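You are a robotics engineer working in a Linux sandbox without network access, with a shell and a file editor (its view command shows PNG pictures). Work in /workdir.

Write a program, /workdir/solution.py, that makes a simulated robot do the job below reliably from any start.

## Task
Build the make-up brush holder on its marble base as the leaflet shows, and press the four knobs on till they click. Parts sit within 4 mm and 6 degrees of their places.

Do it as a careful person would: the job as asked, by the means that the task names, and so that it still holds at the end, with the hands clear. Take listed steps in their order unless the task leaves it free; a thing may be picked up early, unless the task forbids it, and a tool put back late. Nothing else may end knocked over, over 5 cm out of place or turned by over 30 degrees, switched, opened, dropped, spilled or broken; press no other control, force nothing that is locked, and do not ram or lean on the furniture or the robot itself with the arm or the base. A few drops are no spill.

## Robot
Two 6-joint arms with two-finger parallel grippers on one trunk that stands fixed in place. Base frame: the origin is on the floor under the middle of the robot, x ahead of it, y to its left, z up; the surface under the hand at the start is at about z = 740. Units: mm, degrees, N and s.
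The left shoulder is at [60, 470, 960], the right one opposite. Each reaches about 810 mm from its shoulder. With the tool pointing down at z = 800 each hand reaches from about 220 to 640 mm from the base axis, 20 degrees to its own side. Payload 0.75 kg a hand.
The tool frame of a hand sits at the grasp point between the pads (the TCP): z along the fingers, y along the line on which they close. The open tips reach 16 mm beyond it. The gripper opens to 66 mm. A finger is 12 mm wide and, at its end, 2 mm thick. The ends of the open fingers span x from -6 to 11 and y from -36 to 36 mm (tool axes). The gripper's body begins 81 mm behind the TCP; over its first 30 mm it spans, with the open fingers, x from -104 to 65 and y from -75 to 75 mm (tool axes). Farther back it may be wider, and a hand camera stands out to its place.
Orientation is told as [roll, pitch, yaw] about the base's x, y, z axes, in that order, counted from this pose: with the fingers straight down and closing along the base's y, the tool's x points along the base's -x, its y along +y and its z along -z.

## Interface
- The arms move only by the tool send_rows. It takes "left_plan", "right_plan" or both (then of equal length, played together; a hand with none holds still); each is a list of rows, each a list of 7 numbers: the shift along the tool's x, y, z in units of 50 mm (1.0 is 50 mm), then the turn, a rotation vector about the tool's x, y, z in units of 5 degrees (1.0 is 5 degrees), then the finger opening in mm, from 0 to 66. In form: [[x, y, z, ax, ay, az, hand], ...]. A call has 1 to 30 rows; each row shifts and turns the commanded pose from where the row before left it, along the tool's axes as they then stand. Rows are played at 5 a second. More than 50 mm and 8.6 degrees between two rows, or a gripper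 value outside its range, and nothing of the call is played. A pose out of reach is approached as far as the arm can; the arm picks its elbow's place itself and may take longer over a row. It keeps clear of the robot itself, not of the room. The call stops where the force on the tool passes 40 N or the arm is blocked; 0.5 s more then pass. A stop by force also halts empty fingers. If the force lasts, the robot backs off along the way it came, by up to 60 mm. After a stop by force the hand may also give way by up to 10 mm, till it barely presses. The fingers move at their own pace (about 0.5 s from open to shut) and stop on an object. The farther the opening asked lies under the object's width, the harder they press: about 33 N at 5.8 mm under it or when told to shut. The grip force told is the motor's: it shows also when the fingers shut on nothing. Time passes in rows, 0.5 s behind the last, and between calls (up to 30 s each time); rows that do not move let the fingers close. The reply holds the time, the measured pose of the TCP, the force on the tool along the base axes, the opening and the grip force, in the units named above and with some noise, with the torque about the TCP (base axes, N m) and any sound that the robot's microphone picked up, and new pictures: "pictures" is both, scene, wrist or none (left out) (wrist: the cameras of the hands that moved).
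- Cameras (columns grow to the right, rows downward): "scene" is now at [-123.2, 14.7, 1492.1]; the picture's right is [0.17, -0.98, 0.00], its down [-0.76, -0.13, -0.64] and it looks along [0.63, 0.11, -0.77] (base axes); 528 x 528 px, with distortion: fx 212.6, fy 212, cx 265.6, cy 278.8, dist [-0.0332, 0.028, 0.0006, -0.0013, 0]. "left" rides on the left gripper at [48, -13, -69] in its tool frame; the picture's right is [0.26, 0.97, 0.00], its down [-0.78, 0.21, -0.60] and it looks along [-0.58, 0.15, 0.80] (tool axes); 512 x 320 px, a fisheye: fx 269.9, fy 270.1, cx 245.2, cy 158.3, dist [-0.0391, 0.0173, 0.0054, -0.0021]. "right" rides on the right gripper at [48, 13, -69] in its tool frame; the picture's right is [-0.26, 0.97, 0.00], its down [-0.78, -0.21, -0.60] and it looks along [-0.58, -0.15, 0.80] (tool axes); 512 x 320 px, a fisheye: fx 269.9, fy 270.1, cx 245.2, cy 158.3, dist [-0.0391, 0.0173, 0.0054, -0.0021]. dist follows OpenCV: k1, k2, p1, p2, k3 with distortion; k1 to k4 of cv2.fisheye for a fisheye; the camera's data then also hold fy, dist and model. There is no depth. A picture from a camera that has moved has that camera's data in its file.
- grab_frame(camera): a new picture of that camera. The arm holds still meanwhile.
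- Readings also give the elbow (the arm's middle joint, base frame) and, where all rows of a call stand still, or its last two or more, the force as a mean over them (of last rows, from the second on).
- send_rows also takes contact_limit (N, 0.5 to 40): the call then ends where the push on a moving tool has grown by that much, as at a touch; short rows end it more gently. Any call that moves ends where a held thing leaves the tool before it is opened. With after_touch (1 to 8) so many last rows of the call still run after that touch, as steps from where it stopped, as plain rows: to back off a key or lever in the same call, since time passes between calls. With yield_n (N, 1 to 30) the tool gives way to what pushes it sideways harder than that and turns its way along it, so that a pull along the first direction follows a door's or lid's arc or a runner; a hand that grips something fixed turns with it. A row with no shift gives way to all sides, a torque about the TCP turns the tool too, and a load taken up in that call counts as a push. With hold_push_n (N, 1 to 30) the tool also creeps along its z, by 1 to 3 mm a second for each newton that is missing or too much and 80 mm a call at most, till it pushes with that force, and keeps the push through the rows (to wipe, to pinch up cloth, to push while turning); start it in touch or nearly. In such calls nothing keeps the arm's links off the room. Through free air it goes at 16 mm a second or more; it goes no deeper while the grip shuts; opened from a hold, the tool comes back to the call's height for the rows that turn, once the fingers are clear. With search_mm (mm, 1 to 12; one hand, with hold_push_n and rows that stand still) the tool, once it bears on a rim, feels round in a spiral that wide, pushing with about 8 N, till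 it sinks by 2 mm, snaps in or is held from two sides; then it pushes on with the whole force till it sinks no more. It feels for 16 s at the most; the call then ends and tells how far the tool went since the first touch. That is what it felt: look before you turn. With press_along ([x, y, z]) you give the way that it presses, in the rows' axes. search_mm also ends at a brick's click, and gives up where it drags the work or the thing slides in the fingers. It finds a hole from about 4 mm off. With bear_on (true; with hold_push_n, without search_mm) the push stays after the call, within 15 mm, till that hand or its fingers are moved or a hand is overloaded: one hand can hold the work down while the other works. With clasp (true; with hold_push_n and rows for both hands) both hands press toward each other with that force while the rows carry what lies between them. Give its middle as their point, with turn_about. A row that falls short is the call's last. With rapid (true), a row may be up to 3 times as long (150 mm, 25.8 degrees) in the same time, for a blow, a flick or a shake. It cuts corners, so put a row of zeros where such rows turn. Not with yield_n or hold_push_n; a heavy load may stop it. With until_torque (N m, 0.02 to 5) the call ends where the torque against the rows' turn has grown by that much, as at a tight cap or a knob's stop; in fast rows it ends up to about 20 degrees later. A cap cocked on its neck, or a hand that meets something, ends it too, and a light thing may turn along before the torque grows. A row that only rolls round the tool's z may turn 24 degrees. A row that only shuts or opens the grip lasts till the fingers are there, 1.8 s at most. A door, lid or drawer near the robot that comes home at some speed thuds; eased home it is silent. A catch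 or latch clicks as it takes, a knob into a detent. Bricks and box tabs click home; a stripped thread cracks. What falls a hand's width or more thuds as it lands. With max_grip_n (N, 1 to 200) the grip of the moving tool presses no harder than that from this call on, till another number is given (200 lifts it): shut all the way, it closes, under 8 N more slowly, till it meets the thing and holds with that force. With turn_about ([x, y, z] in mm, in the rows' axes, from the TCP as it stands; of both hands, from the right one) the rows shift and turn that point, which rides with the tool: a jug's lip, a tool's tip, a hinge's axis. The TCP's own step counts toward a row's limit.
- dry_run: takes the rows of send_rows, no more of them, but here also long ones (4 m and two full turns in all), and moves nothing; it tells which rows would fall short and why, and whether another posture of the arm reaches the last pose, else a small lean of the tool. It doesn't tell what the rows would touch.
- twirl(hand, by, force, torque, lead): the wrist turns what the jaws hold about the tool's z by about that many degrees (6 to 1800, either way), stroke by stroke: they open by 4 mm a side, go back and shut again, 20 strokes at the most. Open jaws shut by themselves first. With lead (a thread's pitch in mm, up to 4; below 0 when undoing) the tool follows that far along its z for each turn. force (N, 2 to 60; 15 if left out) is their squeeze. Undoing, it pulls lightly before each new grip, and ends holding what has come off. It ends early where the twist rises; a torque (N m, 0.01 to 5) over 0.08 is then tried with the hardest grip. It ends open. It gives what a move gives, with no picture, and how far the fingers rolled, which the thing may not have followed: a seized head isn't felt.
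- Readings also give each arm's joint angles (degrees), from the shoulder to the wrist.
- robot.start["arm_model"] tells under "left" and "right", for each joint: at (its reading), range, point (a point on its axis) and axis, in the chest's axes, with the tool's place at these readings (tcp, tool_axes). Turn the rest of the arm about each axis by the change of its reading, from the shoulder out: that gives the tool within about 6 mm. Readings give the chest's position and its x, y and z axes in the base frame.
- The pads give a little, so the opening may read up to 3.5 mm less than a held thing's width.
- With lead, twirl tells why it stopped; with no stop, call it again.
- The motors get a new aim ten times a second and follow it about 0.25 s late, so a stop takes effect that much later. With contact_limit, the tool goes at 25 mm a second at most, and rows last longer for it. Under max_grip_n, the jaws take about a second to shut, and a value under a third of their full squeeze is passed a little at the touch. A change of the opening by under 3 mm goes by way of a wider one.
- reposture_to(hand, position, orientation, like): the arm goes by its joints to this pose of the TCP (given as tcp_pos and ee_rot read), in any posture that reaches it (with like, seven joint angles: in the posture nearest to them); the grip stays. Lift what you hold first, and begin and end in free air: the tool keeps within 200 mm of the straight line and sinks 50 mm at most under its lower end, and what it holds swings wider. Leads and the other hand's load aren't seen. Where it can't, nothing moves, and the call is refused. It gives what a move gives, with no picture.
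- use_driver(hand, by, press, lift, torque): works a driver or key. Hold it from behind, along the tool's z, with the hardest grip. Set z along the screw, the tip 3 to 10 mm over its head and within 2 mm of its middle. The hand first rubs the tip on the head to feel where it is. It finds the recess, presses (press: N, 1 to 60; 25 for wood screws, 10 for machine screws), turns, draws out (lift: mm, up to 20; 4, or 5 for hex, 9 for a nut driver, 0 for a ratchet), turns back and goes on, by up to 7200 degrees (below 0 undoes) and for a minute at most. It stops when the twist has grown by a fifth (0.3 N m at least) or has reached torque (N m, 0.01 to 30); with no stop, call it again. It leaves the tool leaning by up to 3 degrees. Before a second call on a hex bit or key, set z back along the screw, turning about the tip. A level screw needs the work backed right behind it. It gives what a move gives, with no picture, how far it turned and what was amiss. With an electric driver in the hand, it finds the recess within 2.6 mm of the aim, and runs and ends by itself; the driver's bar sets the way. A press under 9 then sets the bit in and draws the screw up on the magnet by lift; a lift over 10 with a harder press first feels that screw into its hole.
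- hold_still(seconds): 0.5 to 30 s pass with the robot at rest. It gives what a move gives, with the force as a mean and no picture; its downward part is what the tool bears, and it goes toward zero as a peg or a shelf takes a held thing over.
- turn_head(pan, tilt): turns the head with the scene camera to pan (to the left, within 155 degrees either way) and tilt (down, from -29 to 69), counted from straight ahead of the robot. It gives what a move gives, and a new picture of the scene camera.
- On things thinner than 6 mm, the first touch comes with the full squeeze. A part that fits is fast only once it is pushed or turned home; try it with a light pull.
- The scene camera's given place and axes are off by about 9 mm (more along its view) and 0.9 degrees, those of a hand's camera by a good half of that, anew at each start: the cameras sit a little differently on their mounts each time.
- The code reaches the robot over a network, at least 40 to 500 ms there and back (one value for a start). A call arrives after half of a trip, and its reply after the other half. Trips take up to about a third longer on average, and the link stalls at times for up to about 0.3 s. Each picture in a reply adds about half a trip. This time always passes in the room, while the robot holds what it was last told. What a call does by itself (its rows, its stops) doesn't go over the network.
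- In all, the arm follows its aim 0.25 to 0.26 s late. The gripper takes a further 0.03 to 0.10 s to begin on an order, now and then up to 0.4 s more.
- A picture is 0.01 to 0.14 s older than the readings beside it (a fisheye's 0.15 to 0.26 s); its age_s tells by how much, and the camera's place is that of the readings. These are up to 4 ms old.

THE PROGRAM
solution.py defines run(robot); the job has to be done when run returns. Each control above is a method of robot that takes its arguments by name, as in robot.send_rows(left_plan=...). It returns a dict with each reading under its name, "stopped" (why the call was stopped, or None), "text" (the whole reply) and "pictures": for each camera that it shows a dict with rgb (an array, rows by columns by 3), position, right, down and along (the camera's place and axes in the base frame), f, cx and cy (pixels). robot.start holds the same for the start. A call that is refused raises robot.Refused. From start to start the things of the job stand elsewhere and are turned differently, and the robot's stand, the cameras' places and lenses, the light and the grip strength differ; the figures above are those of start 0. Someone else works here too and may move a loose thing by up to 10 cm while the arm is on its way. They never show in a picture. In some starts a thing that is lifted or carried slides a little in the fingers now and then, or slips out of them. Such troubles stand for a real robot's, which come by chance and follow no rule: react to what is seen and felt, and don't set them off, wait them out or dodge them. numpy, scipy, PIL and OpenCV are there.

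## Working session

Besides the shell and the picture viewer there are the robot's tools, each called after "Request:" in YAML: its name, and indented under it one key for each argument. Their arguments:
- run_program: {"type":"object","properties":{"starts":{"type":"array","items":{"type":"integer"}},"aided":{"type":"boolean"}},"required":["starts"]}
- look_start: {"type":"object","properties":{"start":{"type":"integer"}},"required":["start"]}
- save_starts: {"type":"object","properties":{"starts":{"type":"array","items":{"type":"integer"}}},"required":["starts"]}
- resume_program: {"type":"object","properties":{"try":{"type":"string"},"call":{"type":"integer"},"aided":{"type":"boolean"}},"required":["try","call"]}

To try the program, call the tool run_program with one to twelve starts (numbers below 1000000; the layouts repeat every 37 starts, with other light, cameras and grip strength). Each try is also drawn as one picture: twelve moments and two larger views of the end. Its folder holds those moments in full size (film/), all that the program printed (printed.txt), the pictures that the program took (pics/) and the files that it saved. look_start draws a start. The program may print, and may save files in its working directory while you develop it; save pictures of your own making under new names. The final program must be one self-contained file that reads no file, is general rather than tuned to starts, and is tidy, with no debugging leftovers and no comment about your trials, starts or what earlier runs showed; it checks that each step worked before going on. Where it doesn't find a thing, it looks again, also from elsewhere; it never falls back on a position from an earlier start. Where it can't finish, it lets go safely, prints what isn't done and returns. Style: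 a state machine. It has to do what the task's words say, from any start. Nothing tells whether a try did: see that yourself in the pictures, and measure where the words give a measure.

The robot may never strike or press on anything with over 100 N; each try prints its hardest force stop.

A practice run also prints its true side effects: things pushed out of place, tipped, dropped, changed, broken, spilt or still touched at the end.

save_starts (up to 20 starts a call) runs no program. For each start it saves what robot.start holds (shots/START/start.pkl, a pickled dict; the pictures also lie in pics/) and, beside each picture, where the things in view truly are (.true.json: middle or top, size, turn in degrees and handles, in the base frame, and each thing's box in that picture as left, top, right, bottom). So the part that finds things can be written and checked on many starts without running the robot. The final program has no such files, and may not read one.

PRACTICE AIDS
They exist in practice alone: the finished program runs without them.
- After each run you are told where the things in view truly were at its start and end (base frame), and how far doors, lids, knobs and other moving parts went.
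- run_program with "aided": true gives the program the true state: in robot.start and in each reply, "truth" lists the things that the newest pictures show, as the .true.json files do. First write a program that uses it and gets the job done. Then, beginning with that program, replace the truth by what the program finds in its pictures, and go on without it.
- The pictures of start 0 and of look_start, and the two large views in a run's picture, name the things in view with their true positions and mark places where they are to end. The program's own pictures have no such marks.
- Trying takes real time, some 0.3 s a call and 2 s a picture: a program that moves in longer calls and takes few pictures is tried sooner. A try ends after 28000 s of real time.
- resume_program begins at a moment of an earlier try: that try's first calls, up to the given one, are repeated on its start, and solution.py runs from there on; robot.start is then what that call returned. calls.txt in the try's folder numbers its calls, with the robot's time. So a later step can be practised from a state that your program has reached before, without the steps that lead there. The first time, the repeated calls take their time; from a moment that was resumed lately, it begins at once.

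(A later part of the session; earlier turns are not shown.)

```bash
cd /workdir; cat src/cb_hunt.py src/d_hand.py src/e_plan.py
```

```text
# ---------------------------------------------------------------- finding a part that lies anyhow

class Hunt:
    """Seeks a part, in any pose, where several views show its colour and no known thing accounts for it."""

    TURNS = Rotation.create_group("O").as_matrix()

    def __init__(self, shots, part, known):
        self.shots, self.part, self.rng = shots, part, np.random.default_rng(0)
        self.tint, self.middle = int(part.shape.dots[0, 3]), np.mean(part.shape.span(), 0)
        self.dots = part.shape.filling(self.rng, 70) - self.middle
        self.depths = [self.depth_of(shot.view, known) for shot in shots]

    def depth_of(self, view, known):
        """How far the view is free; not at all where a known thing has a like colour."""
        def hulls(things):
            return [apply(thing.pose(), corners_of(*box)) for thing in things for box in thing.shape.boxes]

        alike = (GREY, PALE) if self.tint == GREY else (self.tint,)
        twins = view.depth_of(hulls(thing for thing in known if np.isin(thing.shape.dots[:1, 3], alike).any()))
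        twins = cv2.erode(twins, np.ones((5, 5), np.uint8)) < view.FAR
        return np.where(twins, 0, np.minimum(view.depth, view.depth_of(hulls(known)) + 8))

    def evidence(self, points):
        """From 0 to 1, how much the views together show the colour at each point."""
        product = 1.0
        for shot, depth in zip(self.shots, self.depths):
            u, v, inside = shot.view.cells(points)
            seen = inside & (depth[v, u] > np.linalg.norm(points - shot.view.camera.place(), axis=-1))
            product = product * np.where(seen, 0.03 + 0.97 * shot.smooth[v, u, self.tint], 0.45)
        return product ** (1 / len(self.shots)) * (points[..., 2] > TABLE_Z - 2)

    def score(self, turns, places):
        return self.evidence(self.dots @ np.swapaxes(turns, -1, -2) + places[..., None, :]).mean(-1)

    def poses(self, centre, reach):
        """Poses at which the part fills its colour best."""
        rng = self.rng
        points = rng.uniform((-reach, -reach, 0), (reach, reach, 130), (200000, 3)) + (*centre[:2], TABLE_Z)
        values = self.evidence(points)
        points = points[values > max(0.55, 0.7 * values.max())]
        if not len(points):
            return []
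        turns = Rotation.from_quat(rng.normal(size=(6000, 4))).as_matrix()
        places = rng.choice(points, 6000) - np.einsum("nij,nj->ni", turns, rng.choice(self.dots, 6000))
        best = np.argsort(-self.score(turns, places))[:40]
        turns, places, each = turns[best], places[best], np.arange(40)
        for width in np.geomspace(8, 0.7, 22):
            steps = rng.normal(0, width, (40, 20, 6)) * (np.arange(20) > 0)[:, None]
            tried = Rotation.from_rotvec(steps[..., 3:].reshape(-1, 3) * 1.6, degrees=True).as_matrix()
            turns, places = tried.reshape(40, 20, 3, 3) @ turns[:, None], places[:, None] + steps[..., :3]
            scores = self.score(turns, places)
            turns, places, scores = (values[each, scores.argmax(1)] for values in (turns, places, scores))
        poses = []
        for k in np.argsort(-scores)[:min(3, (scores > 0.52).sum())]:
            twins = turns[k] @ self.TURNS
            twins = twins[self.score(twins, places[k]) > scores[k] - 0.15]
            poses += [frame(places[k], R) @ frame(-self.middle) for R in twins]
        return poses

    def find(self, centre, reach):
        """Places the part at the pose whose edges match best. False if none does."""
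        part, views, belief = self.part, [shot.view for shot in self.shots], self.part.belief
        start, best, most = belief.save(), None, 4.0
        for T in self.poses(centre, reach):
            belief.restore(start)
            part.put(None, T, np.zeros(6))
            part.loosen([3, 3, 3, 4, 4, 10], T @ frame(self.middle))
            fitted = [view for view in views if view.fit([part], need=0.36)]
            surplus = sum((view.support - 0.3) * view.exposed for view in fitted) * (1 + 0.02 * T[2, 2])
            if len(fitted) > 1 and surplus > most:
                best, most = belief.save(), surplus
        belief.restore(best or start)
        part.placed = best is not None
        return part.placed


# ---------------------------------------------------------------- the arms

class Trouble(Exception):
    """A step did not work."""


class Gone(Trouble):
    """A thing does not show where it should."""

    def __init__(self, thing):
        super().__init__(f"the {thing.name} is not where it should be")
        self.thing = thing


class Turned(Trouble):
    """A part has been found to lie otherwise than was thought, so that its grasp has to be chosen anew."""


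def between(A, B, step, angle):
    """Evenly spaced poses from A (left out) to B."""
    v = gap(A, B)
    count = int(max(1, np.ceil(norm(v[:3]) / step), np.ceil(norm(v[3:]) / angle)))
    return [nudged(A, v * k / count) for k in range(1, count + 1)]


class Hand:
    """One arm: its estimated true pose, and moves that allow for its sag and friction."""

    MOUNTS = {"left": frame([48, -13, -69], turn([-31.14, -23.97, 72.46])),
              "right": frame([48, 13, -69], turn([-25.67, -33.36, 100.8]))}
    MOUNT_SIGMAS = [2.7, 2.7, 7.0, 0.3, 0.35, 0.3]
    PLAY = [0.45, 0.45, 0.5, 0.12, 0.12, 0.08]
    STIFFNESS = np.array([50, 265, 227, 10, 37, 10]) * RAD

    def __init__(self, rig, side):
        self.rig, self.side, self.sign = rig, side, 1 if side == "left" else -1
        shoulder = np.array(rig.robot.start["chest position"]) + (60, 470 * self.sign, 0)
        self.chain = Chain(rig.belief, shoulder)
        self.tool, self.camera = Body(rig.belief, "tool"), Body(rig.belief, "camera")
        self.tool.put(self.chain, np.eye(4), self.PLAY)
        self.camera.put(self.tool, self.MOUNTS[side], self.MOUNT_SIGMAS)
        self.reading = self.aim = read_pose(rig.robot.start, side)
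        self.opening, self.load, self.fell_short, self.calibrated = 66.0, None, False, False
        self.read(rig.robot.start)

    def read(self, reply):
        reading = read_pose(reply, self.side)
        moved = gap(self.reading, reading)
        self.tool.fade(np.exp(-norm(moved[:3]) / 150 - norm(moved[3:]) / 30 - 0.002), self.PLAY)
        self.reading, self.chain.q = reading, self.chain.solve(reading)
        self.width, self.force = reply[self.side + "_width"], np.array(reply[self.side + "_ft_force"])

    def pose(self):
        return self.tool.pose()

    def angles(self, T):
        """What the joints read when the tool truly stands at T."""
        q = self.chain.solve(T @ inverse(self.tool.local))
        return q - self.chain.error(q)

    def aim_for(self, q, step, push):
        """The command that brings the joints, by the given step, to q and pushes there with a force."""
        loads = self.chain.loads(q)
        sag = np.array([0, 0.15 * loads[0], 0.1 * loads[1], 0, 0, 0])
        friction = np.array([0.08, 0.11 * abs(loads[0]), 0.45, 0.12, 0.15, 0.18])
        torque = push @ self.chain.jacobian(q, self.chain.forward(q)[:3, 3])[:3] / RAD / 1000
        strain = torque / self.STIFFNESS
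        return self.chain.forward(q - sag + np.tanh((step + strain) / 0.08) * friction + strain)

    def rows_to(self, aim):
        rows = []
        for T in between(self.aim, aim, 45.0, 8.0):
            v = gap(self.aim, T).reshape(2, 3) @ self.aim[:3, :3]
            rows.append([*(v[0] / 50).tolist(), *(v[1] / 5).tolist(), float(self.opening)])
            self.aim = T
        return rows

    def send(self, rows, **options):
        for first in range(0, len(rows), 30):
            plan = {self.side + "_plan": rows[first:first + 30]}
            reply = self.rig.call("send_rows", pictures="none", **plan, **options)
            if reply["stopped"]:
                self.aim = self.reading
                raise Trouble(f"the {self.side} arm was stopped: {reply['stopped']}")
            self.fell_short |= "out of reach" in reply["text"]
            if self.load and not self.holds(self.load.kind):
                raise Trouble(f"the {self.load.name} slipped")

    def holds(self, kind):
        return abs(self.width - kind.width) < (1.2 if kind.width < 5 else 2.5)

    def rows_for(self, angles, push):
        rows, last = [], self.chain.q
        for q, force in zip(angles, np.broadcast_to(push, (len(angles), 3))):
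            rows += self.rows_to(self.aim_for(q, q - last, force))
            last = q
        return rows

    def can_play(self, angles):
        """Asks the robot whether the way is clear of its own body."""
        aim = self.aim
        rows = self.rows_for(angles[::-1][::1 + len(angles) // 14][::-1], np.zeros(3))
        self.aim = aim
        return "every row is in reach" in self.rig.robot.dry_run(**{self.side + "_plan": rows[:30]})["text"]

    def play(self, angles, push=(0, 0, 0), free=True):
        """Takes the joints through the given readings, one a row; in free air it learns from the miss."""
        self.fell_short = False
        self.send(self.rows_for(angles, push))
        miss = self.chain.q - angles[-1]
        if self.fell_short:
            self.aim = self.aim_for(self.chain.q, np.zeros(6), np.zeros(3))
        elif free:
            gain = np.clip(abs(miss).max() / 1.5, 0.35, 0.9)
            self.aim = self.chain.forward(self.chain.solve(self.aim) + gain * miss)

    def glide(self, *poses, step=15.0, **options):
        """Moves in straight lines through true poses."""
        path = [self.pose()]
        for T in poses:
            path += between(path[-1], T, step, step / 3)
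        self.play([self.angles(T) for T in path[1:]], **options)

    def settle(self, goal, tip=(0, 0, 0), slack=(0.7, 1.5), tries=6):
        """Corrects until a point of the tool is at its place, sideways and in height."""
        for _ in range(tries):
            miss = apply(goal, tip) - apply(self.pose(), tip)
            if norm(miss[:2]) < slack[0] and abs(miss[2]) < slack[1] and norm(gap(self.pose(), goal)[3:]) < 0.7:
                return
            self.glide(goal)

    def grip(self, opening, rows=2):
        self.opening = opening
        self.send([[0.0] * 6 + [float(opening)]] * rows)

    def jump(self, T):
        """Goes to a pose in free air by the robot's own planner, which also fixes the command."""
        angles = Rotation.from_matrix(T[:3, :3] @ DOWN).as_euler("xyz", degrees=True)
        self.rig.call("reposture_to", hand=self.side, position=T[:3, 3].tolist(), orientation=angles.tolist())
        self.aim = T


class Rig:
    """The robot with its cameras, and the things that it knows of."""

    def __init__(self, robot):
        self.robot, self.belief, self.things, self.sounds, self.woods = robot, Belief(), [], "", {}
        self.left, self.right = self.hands = Hand(self, "left"), Hand(self, "right")
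        self.stands = [Body(self.belief, "stand") for _ in range(3)]
        self.add("deck", DECK).put(None, np.eye(4), np.zeros(6))

    def call(self, name, **arguments):
        reply = getattr(self.robot, name)(**arguments)
        for hand in self.hands:
            hand.read(reply)
        self.sounds += f" {reply.get('heard') or ''}"
        return reply

    def other(self, hand):
        return self.right if hand is self.left else self.left

    def add(self, name, shape):
        self.things.append(Body(self.belief, name, shape))
        return self.things[-1]

    def obstacles(self, *but):
        return [thing for thing in self.things if thing.found() and thing not in but]

    def hulls(self, viewer=None, fingers=True):
        hulls = []
        for hand in self.hands:
            own = hand is viewer
            pieces = list(BODY_HULLS[:3] if own else BODY_HULLS)
            pieces += finger_hulls(hand.width) if fingers or not own else []
            hulls += [apply(hand.pose(), piece) for piece in pieces]
        return hulls

    def pictures(self, *hands):
        plans = {hand.side + "_plan": [[0.0] * 6 + [float(hand.opening)]] for hand in hands}
        pictures = self.call("send_rows", pictures="wrist", **plans)["pictures"]
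        return [pictures[hand.side] for hand in hands]

    def look(self, *hands):
        """The views from the hands' cameras, taken at rest."""
        return [View(pic, hand.camera, self.obstacles(), self.hulls(hand)) for hand, pic in zip(hands, self.pictures(*hands))]

    def shoot(self, hand, stand):
        """The colours of a view whose camera stays behind on a stand when the hand moves on."""
        shot = Colours(self.look(hand)[0], self.woods)
        stand.put(hand.camera, np.eye(4), np.zeros(6))
        stand.join(None)
        shot.view.camera = stand
        return shot

    def calibrate(self, hand):
        """Finds how the camera sits on its mount from the outline of the open fingers."""
        pic, = self.pictures(hand)
        hand.tool.shape = fingers_shape(hand.width)
        hand.calibrated = View(pic, hand.camera, [], self.hulls(hand, fingers=False)).fit([hand.tool], need=0.6)


# ---------------------------------------------------------------- finding room for the arms

def cloud_of(hulls, spacing):
    """Points spread over the edges and diagonals of convex pieces."""
    points = [np.linspace(a, b, int(norm(b - a) / spacing) + 2)
              for hull in map(np.array, hulls) for k, a in enumerate(hull) for b in hull[:k]]
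    points = np.concatenate(points)
    return points[np.unique(np.round(points / (0.7 * spacing)), axis=0, return_index=True)[1]]


BODY_CLOUD = cloud_of(BODY_HULLS, 22.0)
FINGER_CLOUD = np.r_[cloud_of(FINGER_HULLS[:1], 7.0), cloud_of(FINGER_HULLS[1:], 16.0)]


def hand_cloud(width):
    finger = FINGER_CLOUD + (0, width / 2, 0)
    return np.r_[finger, finger * (1, -1, 1), BODY_CLOUD]


def clearance(points, things, enough=40.0):
    """The least distance from the points to the things."""
    least = enough
    for thing in things:
        T, boxes = thing.pose(), np.array(thing.shape.boxes, float)
        span = apply(T, corners_of(*thing.shape.span()))
        near = points[((points > span.min(0) - least) & (points < span.max(0) + least)).all(1)]
        if len(near):
            P = apply(inverse(T), near)
            outside = np.maximum(boxes[:, None, 0] - P, P - boxes[:, None, 1])
            depth = np.minimum(outside.max(-1), 0)
            least = min(least, (np.linalg.norm(np.maximum(outside, 0), axis=-1) + depth).min())
    return least


def arm_spheres(hand, T):
    """Centres and radii of balls that hold the forearm and the hand."""
    _, joints, _ = hand.chain.walk(hand.chain.solve(T))
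    on_hand = np.array([(0, 0, -160, 42), (0, 0, -110, 45), (0, -50, -95, 36), (0, 50, -95, 36), (-72, 0, -108, 48),
                        (45, 0, -78, 38), (0, -30, -50, 38), (0, 30, -50, 38), (0, -22, -5, 26), (0, 22, -5, 26)])
    forearm = np.c_[np.linspace(joints[2], joints[3], 7), np.full(7, 50.0)]
    return np.r_[forearm, np.c_[apply(T, on_hand[:, :3]), on_hand[:, 3]]]


def arm_gap(first, second):
    apart = np.linalg.norm(first[:, None, :3] - second[None, :, :3], axis=-1)
    return (apart - first[:, None, 3] - second[None, :, 3]).min()


def ease(hand, T):
    """How many degrees the arm has to spare at this pose; below 0 it is out of reach."""
    q = hand.angles(T)
    return min((q - hand.chain.LOWEST).min(), (hand.chain.HIGHEST - q).min())


def room(hand, T, width, things, load=None):
    """The clearance that the hand, and its load, have at this pose."""
    points = hand_cloud(width)
    if load is not None:
        points = np.r_[points, apply(load.local, load.shape.cloud())]
    points = apply(T, points)
    return min(clearance(points, things), points[:, 2].min() - TABLE_Z + 4)


# Rise, pull towards the shoulder, and the share of the way at each end that does nothing else.
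DETOURS = ((0, 0, 0), (40, 0, 0), (40, 0, 0.2), (40, 50, 0), (90, 0, 0), (90, 0, 0.25), (90, 50, 0), (130, 0, 0.25),
           (90, 110, 0), (150, 60, 0), (150, 30, 0.25), (150, 130, 0), (180, 70, 0.25), (220, 160, 0), (230, 110, 0.25))


def route(hand, goal):
    """Joint readings that lead to a true pose, over or round what is in the way; None if there are none."""
    rig, chain = hand.rig, hand.chain
    other, things = rig.other(hand), rig.obstacles(hand.load)
    spheres = arm_spheres(other, other.pose())
    start, end = chain.q, hand.angles(goal)
    count = max(2, norm(gap(hand.pose(), goal)[:3]) / 22, abs(end - start).max() / 6)

    def margin(T):
        return min(room(hand, T, hand.width, things, hand.load), arm_gap(arm_spheres(hand, T), spheres))

    ends = [(T, min(margin(T) - 1, 10)) for T in (hand.pose(), goal)]

    def safe(q, enough):
        T = chain.forward(q + chain.error(q))
        wanted = min(least + 0.25 * norm(gap(E, T) * (1, 1, 0, 2, 2, 2)) for E, least in ends)
        return q[2] > min(22, start[2] - 1) and q[4] > min(8, start[4] - 1) and margin(T) > min(wanted, enough)

    for enough, (rise, pull, wait) in itertools.product((22, 11), DETOURS):
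        path = []
        for t in np.linspace(0, 1, int(count / (1 - wait) + norm([rise, pull]) / 14) + 1)[1:]:
            s = np.clip((t - wait) / (1 - 2 * wait), 0, 1)
            T = chain.forward(start + (3 - 2 * s) * s * s * (end - start))
            inward = unit((chain.shoulder - T[:3, 3]) * (1, 1, 0))
            height = min(1, min(t, 1 - t) / (wait or 0.25))
            path.append(chain.solve(shifted(T, height * rise * UP + height ** 3 * pull * inward)))
            if not safe(path[-1], enough):
                break
        else:
            if hand.can_play(path):
                return path
    return None


def travel(hand, goal):
    """Takes the hand through free air to a true pose; the other arm gives way if it has to."""
    path, other = route(hand, goal), hand.rig.other(hand)
    if not path and other.load is None and norm(other.pose()[:2, 3] - other.chain.shoulder[:2]) > 300:
        rest(other)
        path = route(hand, goal)
    if not path:
        raise Trouble(f"no free way for the {hand.side} arm")
    hand.play(path)


def sight_pose(hand, target, heading, tilt, distance, off_axis=42.0):
    """The tool's pose from which its camera sees the target between the open fingers."""
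    R, eye = hand_axes(heading, tilt), hand.camera.local[:3, 3]
    line = unit(np.array([-np.sin(off_axis * RAD), -eye[1] / 110, np.cos(off_axis * RAD)]))
    return frame(target - R @ (eye + distance * line), R)


def lookouts(hand, points, distance, pitch, avoid=(), merit=None):
    """Poses from which the hand's camera sees the points, clear of the other arm's poses; best first."""
    rig, target = hand.rig, np.mean(points, 0)
    other, things = rig.other(hand), rig.obstacles(hand.load)
    taken = [arm_spheres(other, T) for T in (other.pose(), *avoid)]
    outward, options = bearing(target - hand.chain.shoulder), []
    for swing in range(-105, 106, 15):
        for steeper in (-10, 0, 10, 20, 32):
            for farther in (0, 30, 70, 120, 200):
                view = 90 - pitch - steeper
                off_axis = min(42.0, max(view + 5, 25))
                T = sight_pose(hand, target, outward + swing, view - off_axis, distance + farther, off_axis)
                eye = (T @ hand.camera.local)[:3, 3]
                score = -abs(steeper) / 20 - farther / 50 - abs(swing) / 200 + (merit(eye) if merit else 0)
                options.append((norm(gap(hand.pose(), T)[:3]) / 400 - score, len(options), T, eye))
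    heapq.heapify(options)
    while options:
        cost, index, T, eye = heapq.heappop(options)
        if eye is None:
            if min(arm_gap(arm_spheres(hand, T), spheres) for spheres in taken) > 25:
                if room(hand, T, 66.0, things, hand.load) > 25:
                    yield T
        elif ease(hand, T) > 3:
            heapq.heappush(options, (cost + 4 * blocked(eye, points, things).mean(), index, T, None))


def go_look(hand, points, distance, pitch, avoid=(), merit=None):
    """Takes the hand, wide open, to where it sees the points."""
    for T in itertools.islice(lookouts(hand, np.reshape(points, (-1, 3)), distance, pitch, avoid, merit), 0, 12, 2):
        if norm(gap(hand.pose(), T)[:3]) < 8 and norm(gap(hand.pose(), T)[3:]) < 3:
            return
        path = route(hand, T)
        if path:
            hand.opening = 66.0
            hand.play(path)
            return
    raise Trouble(f"no place from which the {hand.side} hand can look")


def rest_pose(hand):
    return frame(hand.chain.shoulder + (240, -130 * hand.sign, 60), hand_axes(-15 * hand.sign))


def rest(hand):
    """Draws the hand back to its own side."""
    travel(hand, rest_pose(hand))


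def make_way(hand, *poses):
    """Draws the other hand back if its arm is too near to these poses."""
    other = hand.rig.other(hand)
    if min(arm_gap(arm_spheres(hand, T), arm_spheres(other, other.pose())) for T in poses) < 25:
        rest(other)


def backed(T, distance):
    return T @ raised(-distance)


def let_go(hand, distance=45.0):
    """Takes the strain off the arm, opens the fingers a little and draws them back."""
    hand.load = None
    hand.glide(hand.pose(), free=False)
    hand.grip(min(66.0, max(hand.opening, hand.width + 12)))
    hand.glide(backed(hand.pose(), distance), step=7, free=False)
```

```bash
cd /workdir; cat src/f_parts.py src/g_fit.py
```

```text
# ---------------------------------------------------------------- the parts and how they are held

QUARTERS = (0, 90, 180, 270)
TILTS = (0, 15, 25, 32, 39, 46)
STEEP_TILTS = (-75, -60, -53, 46, 53, 60, 75, 90)  # for parts that lie on their sides
POST_TOP = POST_BODY - SOCKET_DEPTH
PIN_LENGTH = POST_HEIGHT - POST_BODY


class Kind:
    """A sort of part.

    width is what the fingers read on it, entry the length of its way into the seat and slack how
    high it may stand there. Grasps are pairs of a cost and the tool's pose in the part's frame.
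    """

    def __init__(self, name, shape, width, entry, slack, grasps):
        self.name, self.shape, self.width, self.entry, self.slack = name, shape, width, entry, slack
        self.opening = 22.0 if width < 5 else 32.0
        self.grasps = sorted(grasps, key=lambda option: option[0])


class Part(Body):
    def __init__(self, rig, kind):
        super().__init__(rig.belief, kind.name, kind.shape)
        self.kind, self.seat, self.origin = kind, None, None
        rig.things.append(self)

    def centre(self):
        return apply(self.pose(), np.mean(self.shape.span(), 0))

    def go_back(self):
        """Is taken to be where it was picked up."""
        self.put(*self.origin, [0.6, 0.6, 0.3, 1.0, 1.0, 1.0])


def pinch(point, heading, tilt, pad=(4, 0, 16)):
    """The tool's pose with a point of its pads, by default the tip, at the given point."""
    return frame(point, hand_axes(heading, tilt)) @ frame(-np.array(pad))


def plate_grasps(height, offset):
    return [(0.2 * abs(tilt), frame(yaw=yaw) @ pinch((-offset, 0, height - 19), 0, tilt))
            for yaw in (0, 180) for tilt in (0, -12, 12, -24, 24)]


POST_GRASPS = [(0.15 * tilt + 0.05 * (z - 70), pinch((0, 0, z), yaw, tilt, (3, 0, 7)))
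               for yaw in QUARTERS for tilt in TILTS for z in (70, 82)]
POST_GRASPS += [(0.2 * abs(tilt) + 2, pinch((0, 0, z), yaw, tilt, (3, 0, 11.5)))
                for yaw in QUARTERS for tilt in STEEP_TILTS for z in (52, 66, 80)]
FRAME_GRASPS = [(0.15 * tilt, frame(yaw=yaw) @ pinch((0, 45.5 * side, -3), 0, tilt, (5, 0, 16)))
                for yaw in QUARTERS for side in (-1, 1) for tilt in TILTS]
KNOB_GRASPS = [(0.15 * tilt, pinch((0, 0, 3.5 + tilt / 30), yaw, tilt, (3, 0, 15)))
               for yaw in range(0, 360, 20) for tilt in TILTS]
KNOB_GRASPS += [(0.2 * abs(tilt) + 2, pinch((0, 0, 6.5), yaw, tilt, (3, 0, 12.5)))
                for yaw in range(0, 360, 20) for tilt in STEEP_TILTS]
BASE_GRASPS = [(0.3 * tilt, frame(yaw=yaw) @ pinch((56.1, y, -6), heading, tilt))
               for yaw in QUARTERS for y in (-PITCH, PITCH) for heading in (-90, 90) for tilt in (0, 12, 24)]

BASE = Kind("marble base", base_shape(), 7.4, 0, 0, BASE_GRASPS)
WHITE = Kind("white divider", plate_shape(DIVIDER_SIZE, OFF_WHITE, GREY, (40, 80)), 2.0, 4, 2.3, plate_grasps(80, 19))
TEAL = Kind("teal divider", plate_shape(DIVIDER_SIZE, OFF_TEAL, GREEN, (0, 40)), 2.0, 80, 2.3, plate_grasps(80, 19))
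POST = Kind("post", post_shape(), 15.2, SOCKET_DEPTH, 4.0, POST_GRASPS)
PANE = Kind("pink pane", plate_shape(PANE_SIZE, OFF_PINK, PINK), 2.0, 100, 4.0, plate_grasps(83, 18))
FRAME = Kind("top frame", frame_shape(), 16.4, PIN_LENGTH, 3.5, FRAME_GRASPS)
KNOB = Kind("knob", knob_shape(), 16.6, 10, 3.5, KNOB_GRASPS)


def lying(part, floor, heading):
    """The pose of a post or knob that lies with its middle over a point of the floor, its head along heading."""
    half = KNOB_RADIUS if part.kind is KNOB else POST_HALF
    return frame(floor + half * UP, yaw=heading) @ frame(R=turn([0, 90, 0])) @ frame(-np.mean(part.shape.span(), 0))


def grips(hand, part):
    """The grasps with which the hand can take the part: cost, degrees to spare, clearance and grasp."""
    things = hand.rig.obstacles(part)
    for cost, grasp in part.kind.grasps:
        G = part.pose() @ grasp
        if G[2, 2] < -0.5 and abs(G[2, 1]) < 0.6:
            spare = min(ease(hand, G), ease(hand, shifted(G, 60 * UP)) + 5, 18)
            free = spare > 0 and min(6, *(room(hand, backed(G, back), part.kind.opening, things) for back in (0, 25, 50)))
            if spare > 0 and free > -0.5:
                yield cost + 15 * abs(G[2, 1]), spare, free, grasp


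def plan_move(hand, part, seats, options=None):
    """The best score, grasp and number of a seat (a world pose) for taking the part to one of the seats."""
    kind, things, best = part.kind, hand.rig.obstacles(part), (-np.inf, None, None)
    for cost, spare, free, grasp in grips(hand, part) if options is None else options:
        if lean_of(part.pose()) < 5 and 17 - cost < best[0]:
            break
        for index, seat in enumerate(seats if 0.6 * spare + free - cost > best[0] else []):
            X = seat @ grasp
            both = min(spare, ease(hand, X), ease(hand, shifted(X, (kind.entry + 12) * UP)) + 3)
            score = 0.6 * both - cost - abs(hand.angles(X)[5]) / 60
            if both > 0 and score + free > best[0]:
                least = min(free, room(hand, X, kind.width + 10, things))
                if least > -0.5 and score + least > best[0]:
                    best = score + least, grasp, index
    return best


def stages(part, spot):
    """The ways in which the part can be left on a spot of the table, each as a list of like poses."""
    if part.kind is KNOB:
        yield [frame(spot, yaw=yaw) for yaw in range(0, 360, 40)]
    if part.kind is POST or part.kind is KNOB and lean_of(part.pose()) > 45:
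        for heading in range(0, 360, 30):
            yield [lying(part, spot, heading) @ frame(yaw=yaw) for yaw in QUARTERS]
    if part.kind is FRAME:
        yield [frame(spot, yaw=yaw) for yaw in range(0, 360, 30)]


def sight(hand, part, doubt):
    """Checks with the hand's camera that the part is still there, and finds just where."""
    view, = hand.rig.look(hand)
    level = np.array([1, 1, 0.3, 0.5, 0.5, 0.6] if part.kind is not KNOB else [2, 2, 0.3, 0, 0, 4])
    guesses = [guess(part, k * level, frame(part.place())) for k in (doubt, 4)]
    if part.kind is KNOB:
        guesses += knob_guesses(part, 2 * level)
    number = confirm([view], part, guesses, need=0.64 if part.kind is BASE else 0.3, enough=0.52 + 0.2 * (part.kind is KNOB))
    if not number or Colours(view, hand.rig.woods).shows(part) is False:
        raise Gone(part)
    if number > 2:
        raise Turned(f"the {part.name} lies another way")


def knob_guesses(knob, doubt):
    """Guesses that a knob stands, or lies in one of the directions in which it is not thought to."""
    middle, now = knob.centre(), knob.pose()
    floor = middle - (8.0 if lean_of(now) < 45 else KNOB_RADIUS) * UP
    poses = [frame(floor)] + [lying(knob, floor, heading) for heading in range(0, 360, 30)]
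    return [guess(knob, doubt, frame(middle), inverse(now) @ T) for T in poses if T[:3, 2] @ now[:3, 2] < 0.9]


def reach_for(hand, part, grasp, opening, near):
    """Brings the open fingers round the part, with a look from afar and one from near."""
    make_way(hand, part.pose() @ grasp, backed(part.pose() @ grasp, 60))
    hand.opening = opening + 14
    travel(hand, backed(part.pose() @ grasp, 60))
    sight(hand, part, 1.0)
    hand.opening = opening
    hand.glide(backed(part.pose() @ grasp, near))
    sight(hand, part, 0.3)
    hand.settle(backed(part.pose() @ grasp, near), slack=(near / 15, 2.5))
    hand.glide(part.pose() @ grasp, step=near / 4)


def close_on(hand, part):
    hand.grip(0, 3)
    if not hand.holds(part.kind):
        raise Trouble(f"the fingers missed the {part.name}")
    hand.load = part


def pick(hand, part, grasp):
    """Takes the part and lifts it clear."""
    reach_for(hand, part, grasp, part.kind.opening, 28)
    hand.settle(part.pose() @ grasp, slack=(1.2, 1.5), tries=2)
    close_on(hand, part)
    offset = twist_of(inverse(hand.pose()) @ part.pose() @ grasp) * (1, 0, 1, 0, part.kind is not KNOB, 0)
    part.origin = part.parent, part.local
    part.put(hand.tool, twist(offset) @ inverse(grasp), np.zeros(6))
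    part.loosen([0.8, 0.25, 0.8, 0.6, 1.5, 0.6], about=hand.pose())
    start = hand.pose()
    hand.play([hand.angles(shifted(start, z * UP)) for z in (3, 7, 12, 18, 26, 36, 45)], free=False)


def set_down(hand, T):
    """Lowers the load to a pose and leaves it there."""
    part = hand.load
    above = shifted(T, 25 * UP) @ inverse(part.local)
    make_way(hand, above, T @ inverse(part.local))
    travel(hand, above)
    hand.settle(above)
    hand.glide(shifted(T, -2.5 * UP) @ inverse(part.local), step=4, free=False)
    part.put(None, shifted(T, (part.place() - T[:3, 3]) * (1, 1, 0)), np.zeros(6))
    part.loosen([2, 2, 0.5, 0.1, 0.1, 1], frame(part.place()))
    let_go(hand)


# ---------------------------------------------------------------- seating a part

REST_LEAN = 19.0  # how far the white divider can lean in its groove
RAMP = 30.0  # how far the teal divider is tilted to catch it
BASE_DOUBTS = [(k, k, 0, 0, 0, k) for k in (0.3, 2.5, 7.0)]
LEAN_DOUBTS = [(0.1, 0.1, 0.1, 0.5, 0.5, 0.2), (0.3, 0.3, 0.5, 2.0, 2.0, 0.6)]
SEAT_DOUBTS = {WHITE: [(0.2, 0.2, 0.2, k, 0.1, 0.2) for k in (1.0, 5.0)],
               FRAME: [(k, k, 0.3 * k, 0.2 * k, 0.2 * k, 0.4 * k) for k in (0.5, 2.5)],
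               KNOB: [(k, k, k, 0, 0, 0) for k in (0.6, 2.0)]}


def confirm_base(views, base):
    if not confirm(views, base, [guess(base, doubt) for doubt in BASE_DOUBTS], need=0.42):
        raise Gone(base)


def confirm_seated(views, part):
    """Finds how a part stands in its seat; the white divider alone can lean far to either side."""
    doubts = SEAT_DOUBTS.get(part.kind, LEAN_DOUBTS)
    guesses = [guess(part, doubt) for doubt in doubts]
    if part.kind is WHITE:
        guesses += [guess(part, doubts[-1], shift=frame(R=turn([lean, 0, 0]))) for lean in (-22, 22)]
    return confirm(views, part, guesses)


def at_seat(kind, X):
    """Whether a part at this pose in its seat's frame is all the way down."""
    low, high = kind.shape.span()
    foot = apply(X, corners_of(low, high * (1, 1, 0)))
    return foot[:, 2].max() < kind.slack and norm(X[:2, 3]) < 4 and lean_of(X) < 6


def corner_pose(corner, tilt, inset, height):
    """A part tilted so that the given corner is lowest, and drawn back from that corner's walls."""
    sign = np.sign(corner[:2])
    return frame((*(-sign * inset), height)) @ about(corner, (-sign[1] * tilt[1], sign[0] * tilt[0], 0))


def stray(attempt):
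    """After the first attempts, each aims a little beside the place where the seat was seen."""
    return (attempt > 1) * 1.3 * np.array([np.cos(2.4 * attempt), np.sin(2.4 * attempt), 0])


class Fitter:
    """Brings the part in a hand into its seat. Poses are those of the part, in the seat's frame."""

    def __init__(self, hand, base, seat, mates, sights):
        self.hand, self.base, self.seat, self.mates, self.sights = hand, base, seat, mates, sights
        self.rig, self.part, self.kind, self.watcher = hand.rig, hand.load, hand.load.kind, hand.rig.other(hand)
        self.attempts = 0

    def world(self):
        return self.base.pose() @ self.seat

    def tool(self, X):
        return self.world() @ X @ inverse(self.part.local)

    def pose(self, body=None):
        return inverse(self.world()) @ (body or self.part).pose()

    def height(self, point=(0, 0, 0)):
        return apply(self.pose(), point)[2]

    def over(self, mate, height):
        """The place on the seat's floor under a point of a mate's axis."""
        return apply(self.pose(mate), (0, 0, height)) * (1, 1, 0)

    def held_end(self):
        return np.sign(inverse(self.part.local)[0, 3])

    def engaged(self):
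        return norm(self.pose()[:2, 3]) < 45 and self.height() < self.kind.entry + 20

    def towards_arm(self, axis):
        """1 if this axis of the seat points to the arm's shoulder, else -1."""
        return 1 if apply(inverse(self.world()), self.hand.chain.shoulder)[axis] > 0 else -1

    def seated(self):
        return at_seat(self.kind, self.pose())

    def watch(self, shun=None):
        """Sets the other hand to see the seat from the side that this hand's camera cannot judge."""
        poses = [self.tool(raised(self.kind.entry + 12)), self.tool(np.eye(4))]
        if self.kind is TEAL:
            poses.append(self.tool(astride(white_lean(self), 85, RAMP * np.sign(white_lean(self)), 0)))

        def merit(eye):
            across = abs(unit((eye - self.world()[:3, 3])[:2]) @ unit(poses[1][:2, 1]))
            return -2 * abs(across - 0.8) - (0 if shun is None else 4 * (norm(eye - shun) < 70))

        go_look(self.watcher, apply(self.world(), self.sights), 160, 38, poses, merit)

    def look(self, slide=0.3):
        """Finds the base, the part in the fingers and its mates with both hands' cameras."""
        views = self.rig.look(self.watcher, self.hand)
        confirm_base(views, self.base)
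        slides = [(k, 0.1, k, 0.2, k + 0.2, 0.2) for k in (slide, 3.0, 8.0)]
        guesses = [guess(self.part, doubt, self.hand.pose()) for doubt in slides] + [self.hand.chain.loosen]
        if self.kind is POST:
            guesses += [guess(self.part, slides[1], self.hand.pose(), raised(-drop)) for drop in (12, 24)]
        if confirm(views[::-1], self.part, guesses, enough=0.62 if self.kind is POST else 0.52) is False:
            raise Gone(self.part)
        for mate in self.mates:
            if confirm_seated(views, mate) is False and self.kind is TEAL and self.height() > 70:
                raise Gone(mate)

    def hover(self, X, point=(0, 0, 0), slack=0.8):
        self.hand.glide(self.tool(X), step=8)
        self.hand.settle(self.tool(X), apply(self.part.local, point), (slack, 1.2), tries=4)

    def press(self, *poses, step=1.5, push=(0, 0, 0)):
        self.hand.glide(*map(self.tool, poses), step=step, push=self.world()[:3, :3] @ push, free=False)

    def trace(self, poses):
        """Goes through the poses, one a row."""
        self.hand.play([self.hand.angles(self.tool(X)) for X in poses], free=False)

    def lift(self, height):
        self.press(raised(height - self.height()) @ self.pose(), step=4)

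    def drag(self, X, corner, way, depth):
        """Pushes a corner that rests on a rim ever harder towards its place in pose X. True if it dropped in.

        Each push goes sideways first and down afterwards, since the joints' friction differs for the two.
        """
        rim = self.height(corner)
        X = raised(rim - apply(X, corner)[2]) @ X
        for force in (0.5, 1.1, 1.8, 2.6):
            self.press(X, step=9, push=force * unit(way) - 1.5 * UP)
            if self.height(corner) > rim - 1.6:
                self.press(raised(-depth) @ X, step=9, push=force * unit(way))
            if self.height(corner) < rim - 1.6:
                return True
            if (apply(self.pose(), corner) - apply(X, corner)) @ unit(way) > 2.5:
                break
        return False

    def find_slot(self, slot, corner, tilt, inset, aside):
        """Rests the low corner of a rolled plate beside a slot and draws it across. True if it dropped in."""
        def pose(offset, height):
            return slot @ corner_pose(corner, (tilt, 8), np.array([inset, offset]), height)

        self.hover(pose(aside, 2.5), corner, 1.0)
        self.press(pose(aside, -2))
        return self.drag(pose(0, 0), corner, corner[1] * slot[:3, 1], 3.2)


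def seat_white(f, attempt):
    """One end goes into the groove and slides home; then the other end comes down."""
    end = np.array([38.5 * f.held_end(), 0, 0])
    if f.height() < GROOVE_DEPTH + 2:
        f.lift(GROOVE_DEPTH + 6)
    if not f.find_slot(raised(GROOVE_DEPTH), end + (0, PLATE_HALF * (-1) ** attempt, 0), 4, 3, 2.3 + attempt // 2 % 2):
        return False
    f.press(corner_pose(end, (4, 0), -1, -0.5), corner_pose(end, (0, 0), -1, -2), step=2, push=0.6 * unit(end))
    f.press(raised(-3))
    return True


def lean_white(f):
    """The white divider cannot stand by itself: it is leant as far as its groove allows, so that it does not topple."""
    way = -f.towards_arm(1)
    f.press(frame(R=turn([way * (REST_LEAN - 3), 0, 0])) @ raised(-2), step=4)
    return frame(R=turn([way * REST_LEAN, 0, 0]))


def white_lean(f):
    return np.degrees(np.arcsin(f.over(f.mates[0], 80)[0] / 80))


def astride(lean, height, tilt, aside, off=0.0):
    """The teal divider, tilted, with the mouth of its slot at a height on a leaning white one."""
    return frame(R=turn([0, lean, 0])) @ frame((off, aside, height), turn([0, tilt - lean, 0]))


def catch_white(f, attempt):
    """The tilted lower edge is a ramp along which the white divider's top slides into the slot. True if it did."""
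    way, aside = np.sign(white_lean(f)), 5.0 * f.towards_arm(1)
    off = -way * (2.0, 0.7, 3.0)[attempt % 3]
    f.hover(astride(white_lean(f), 87, way * RAMP, 2.6 * aside, off), slack=3.7)
    f.look()
    f.hover(astride(white_lean(f), 84, way * RAMP, 2.6 * aside, off), slack=0.7)
    f.press(astride(white_lean(f), 78.5, way * RAMP, 2.6 * aside, off))
    f.press(astride(way * 5, 77, way * RAMP, aside), step=2)
    f.press(astride(way * 5, 75, way * 5, aside), step=5)
    caught = norm(f.pose()[[0, 2], 3]) < 77.7
    lean = 0 if caught else way * REST_LEAN
    if caught:
        f.press(astride(way * 3, 66, way * 3, aside), astride(0, 44, 0, aside), step=3)
    else:
        f.press(astride(lean, 78.5, lean, aside), astride(lean, 87, lean, aside), step=2)
    white, = f.mates
    white.put(f.base, f.seat @ frame(R=turn([0, lean, 0])) @ inverse(f.seat) @ white.seat, SEAT_DOUBTS[WHITE][0])
    return caught


def seat_teal(f, attempt):
    """Its slot takes the white divider by the top edge and stands it up; then the slots meet, and down it goes."""
    if f.height() > 60:
        if not catch_white(f, attempt):
            return False
        f.look()
    if f.height() > 37:
        if not f.find_slot(raised(40), np.array([0, -PLATE_HALF * f.towards_arm(1), 40]), 0, 0, 1.8 + attempt % 3):
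            return False
        f.press(raised(32), step=2)
        f.press(raised(9), step=3)
    end = np.array([38.5 * f.held_end(), 0, 0])
    for swing in (0, 1.5, 2.5):
        def pose(inset, height, tilt, k):
            return frame(yaw=swing * np.sin(0.75 * k)) @ corner_pose(end, (tilt, 0), inset, height)

        f.press(pose(0.5, GROOVE_DEPTH + 1, 1, 0))
        steps = np.linspace(0, 1, 14 if swing else 5)[1:]
        f.trace([pose(0.5, 4 - 5 * t, 1, 17 * t) for t in steps] + [pose(-0.5, -1 - 2 * t, 1 - t, 17 * t) for t in steps])
        f.press(raised(-4))
        if f.seated():
            return True
    return False


def seat_post(f, attempt):
    """The lowest corner goes in first and slides into the socket's corner; then the post is stood up."""
    wrist = unit(apply(inverse(f.world()), backed(f.hand.pose(), Chain.HAND)[:3, 3])[:2])
    things = f.rig.obstacles(f.part)

    def merit(corner):
        T = f.tool(corner_pose(corner, (6, 6), 0, SOCKET_DEPTH))
        return corner[:2] @ wrist + 2 * min(ease(f.hand, T), 8) + 3 * min(room(f.hand, T, f.hand.width, things), 4)

    corner = sorted(square(POST_HALF, 0, (POST_HALF,)), key=merit, reverse=True)[attempt % 3 == 2]

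    def pose(inset, height, tilt=6):
        return frame(stray(attempt)) @ corner_pose(corner, (tilt, tilt), inset, SOCKET_DEPTH + height)

    if f.height() < SOCKET_DEPTH + 2:
        f.lift(SOCKET_DEPTH + 5)
    f.hover(pose(3.2, 3), corner, 1.0)
    f.press(pose(3.2, -3.5))
    if not f.drag(pose(-0.5, 0), corner, corner, 4) and f.height(corner) > SOCKET_DEPTH - 3.5:
        return False
    f.press(pose(-1.2, -8, 3), step=2, push=0.6 * unit(corner))
    f.press(raised(3), raised(-2.5), step=2)
    return True


def seat_pane(f, attempt):
    """One corner goes into a post's groove, then the other; then the pane slides down."""
    end = np.array([39.5 * f.held_end(), 0, 0])

    def tops():
        return sorted((f.over(post, POST_BODY) for post in f.mates), key=lambda top: top[0])

    def mouth():
        first, second = tops()
        return frame((first + second) / 2 + POST_TOP * UP, yaw=bearing(second - first))

    def pose(inset, height, tilt, yaw=0.0):
        return mouth() @ about(end, (0, 0, yaw)) @ corner_pose(end, (tilt, 0), inset, height)

    if f.height() < POST_TOP + 3:
        f.lift(POST_TOP + 6)
    if f.height() > POST_TOP + 12:
        f.hover(pose(0.3, 21, 0), end, 1.0)
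        f.hover(pose(0.7, 3, 3), end, 1.0)
        f.look()
    if attempt % 3 < 2:
        f.hover(pose(0.7, 2.5, 3), end, 0.5)
        f.press(pose(0.7, -4.5, 3))
    else:
        f.find_slot(mouth(), end + (0, PLATE_HALF * (-1) ** attempt, 0), 3, 0.7, 1.8)
    if f.height(end) > POST_TOP - 1.8:
        return False
    for yaw in (0, 0.7, -0.7):
        f.press(pose(-0.6, -4, 3, yaw), pose(-0.6, -6.5, 0, yaw), step=1)
        if f.height() < POST_TOP - 3:
            break
        f.press(pose(0, -4, 4.5))
    else:
        return False
    f.press(raised(62), step=3)
    f.look()
    if norm(np.subtract(*tops())) > 2 * PITCH + 2.6:
        return False
    for height in (44, 26, 10, -3):
        f.press(raised(height), step=4.5)
        if f.height() > max(height, 0) + 5:
            return False
    return True


def slip_over(f, pins, attempt):
    """Lowers a part with holes onto pins whose middle is given by a function. True if it went on."""
    entry = f.kind.entry
    if f.height() < entry + 2:
        f.lift(entry + 4)
    if not attempt:
        f.hover(frame(pins() + (entry + 3) * UP), slack=1.2)
        f.look()
    middle = pins() + stray(attempt)
    f.hover(frame(middle + (entry + 3) * UP), slack=0.7)
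    f.press(frame(middle + (entry - 7) * UP))
    if f.height() > entry - 4:
        f.trace([frame(middle + (k / 9 * np.cos(k), k / 9 * np.sin(k), entry - 7)) for k in range(19)])
    if f.height() > entry - 4:
        return False
    f.press(frame(pins() - 3 * UP), step=2)
    return True


def seat_frame(f, attempt):
    return slip_over(f, lambda: np.mean([f.over(post, POST_HEIGHT) for post in f.mates], 0), attempt)


def clicked(rig):
    return rig.sounds.rfind("snap") > rig.sounds.rfind("pop")


def seat_knob(f, attempt):
    """The knob goes over the pin that stands out of the frame, and is pressed till it clicks."""
    def pin():
        holes = apply(f.pose(f.mates[0]), square(PITCH, 0, (PITCH,))) * (1, 1, 0)
        return min(holes, key=norm)

    if clicked(f.rig) or slip_over(f, pin, attempt):
        for force in (3, 6, 10, 15):
            if not clicked(f.rig):
                f.press(frame(pin() - 3 * UP), push=-force * UP)
    return clicked(f.rig)


ROUTINES = {WHITE: seat_white, TEAL: seat_teal, POST: seat_post, PANE: seat_pane, FRAME: seat_frame, KNOB: seat_knob}
```

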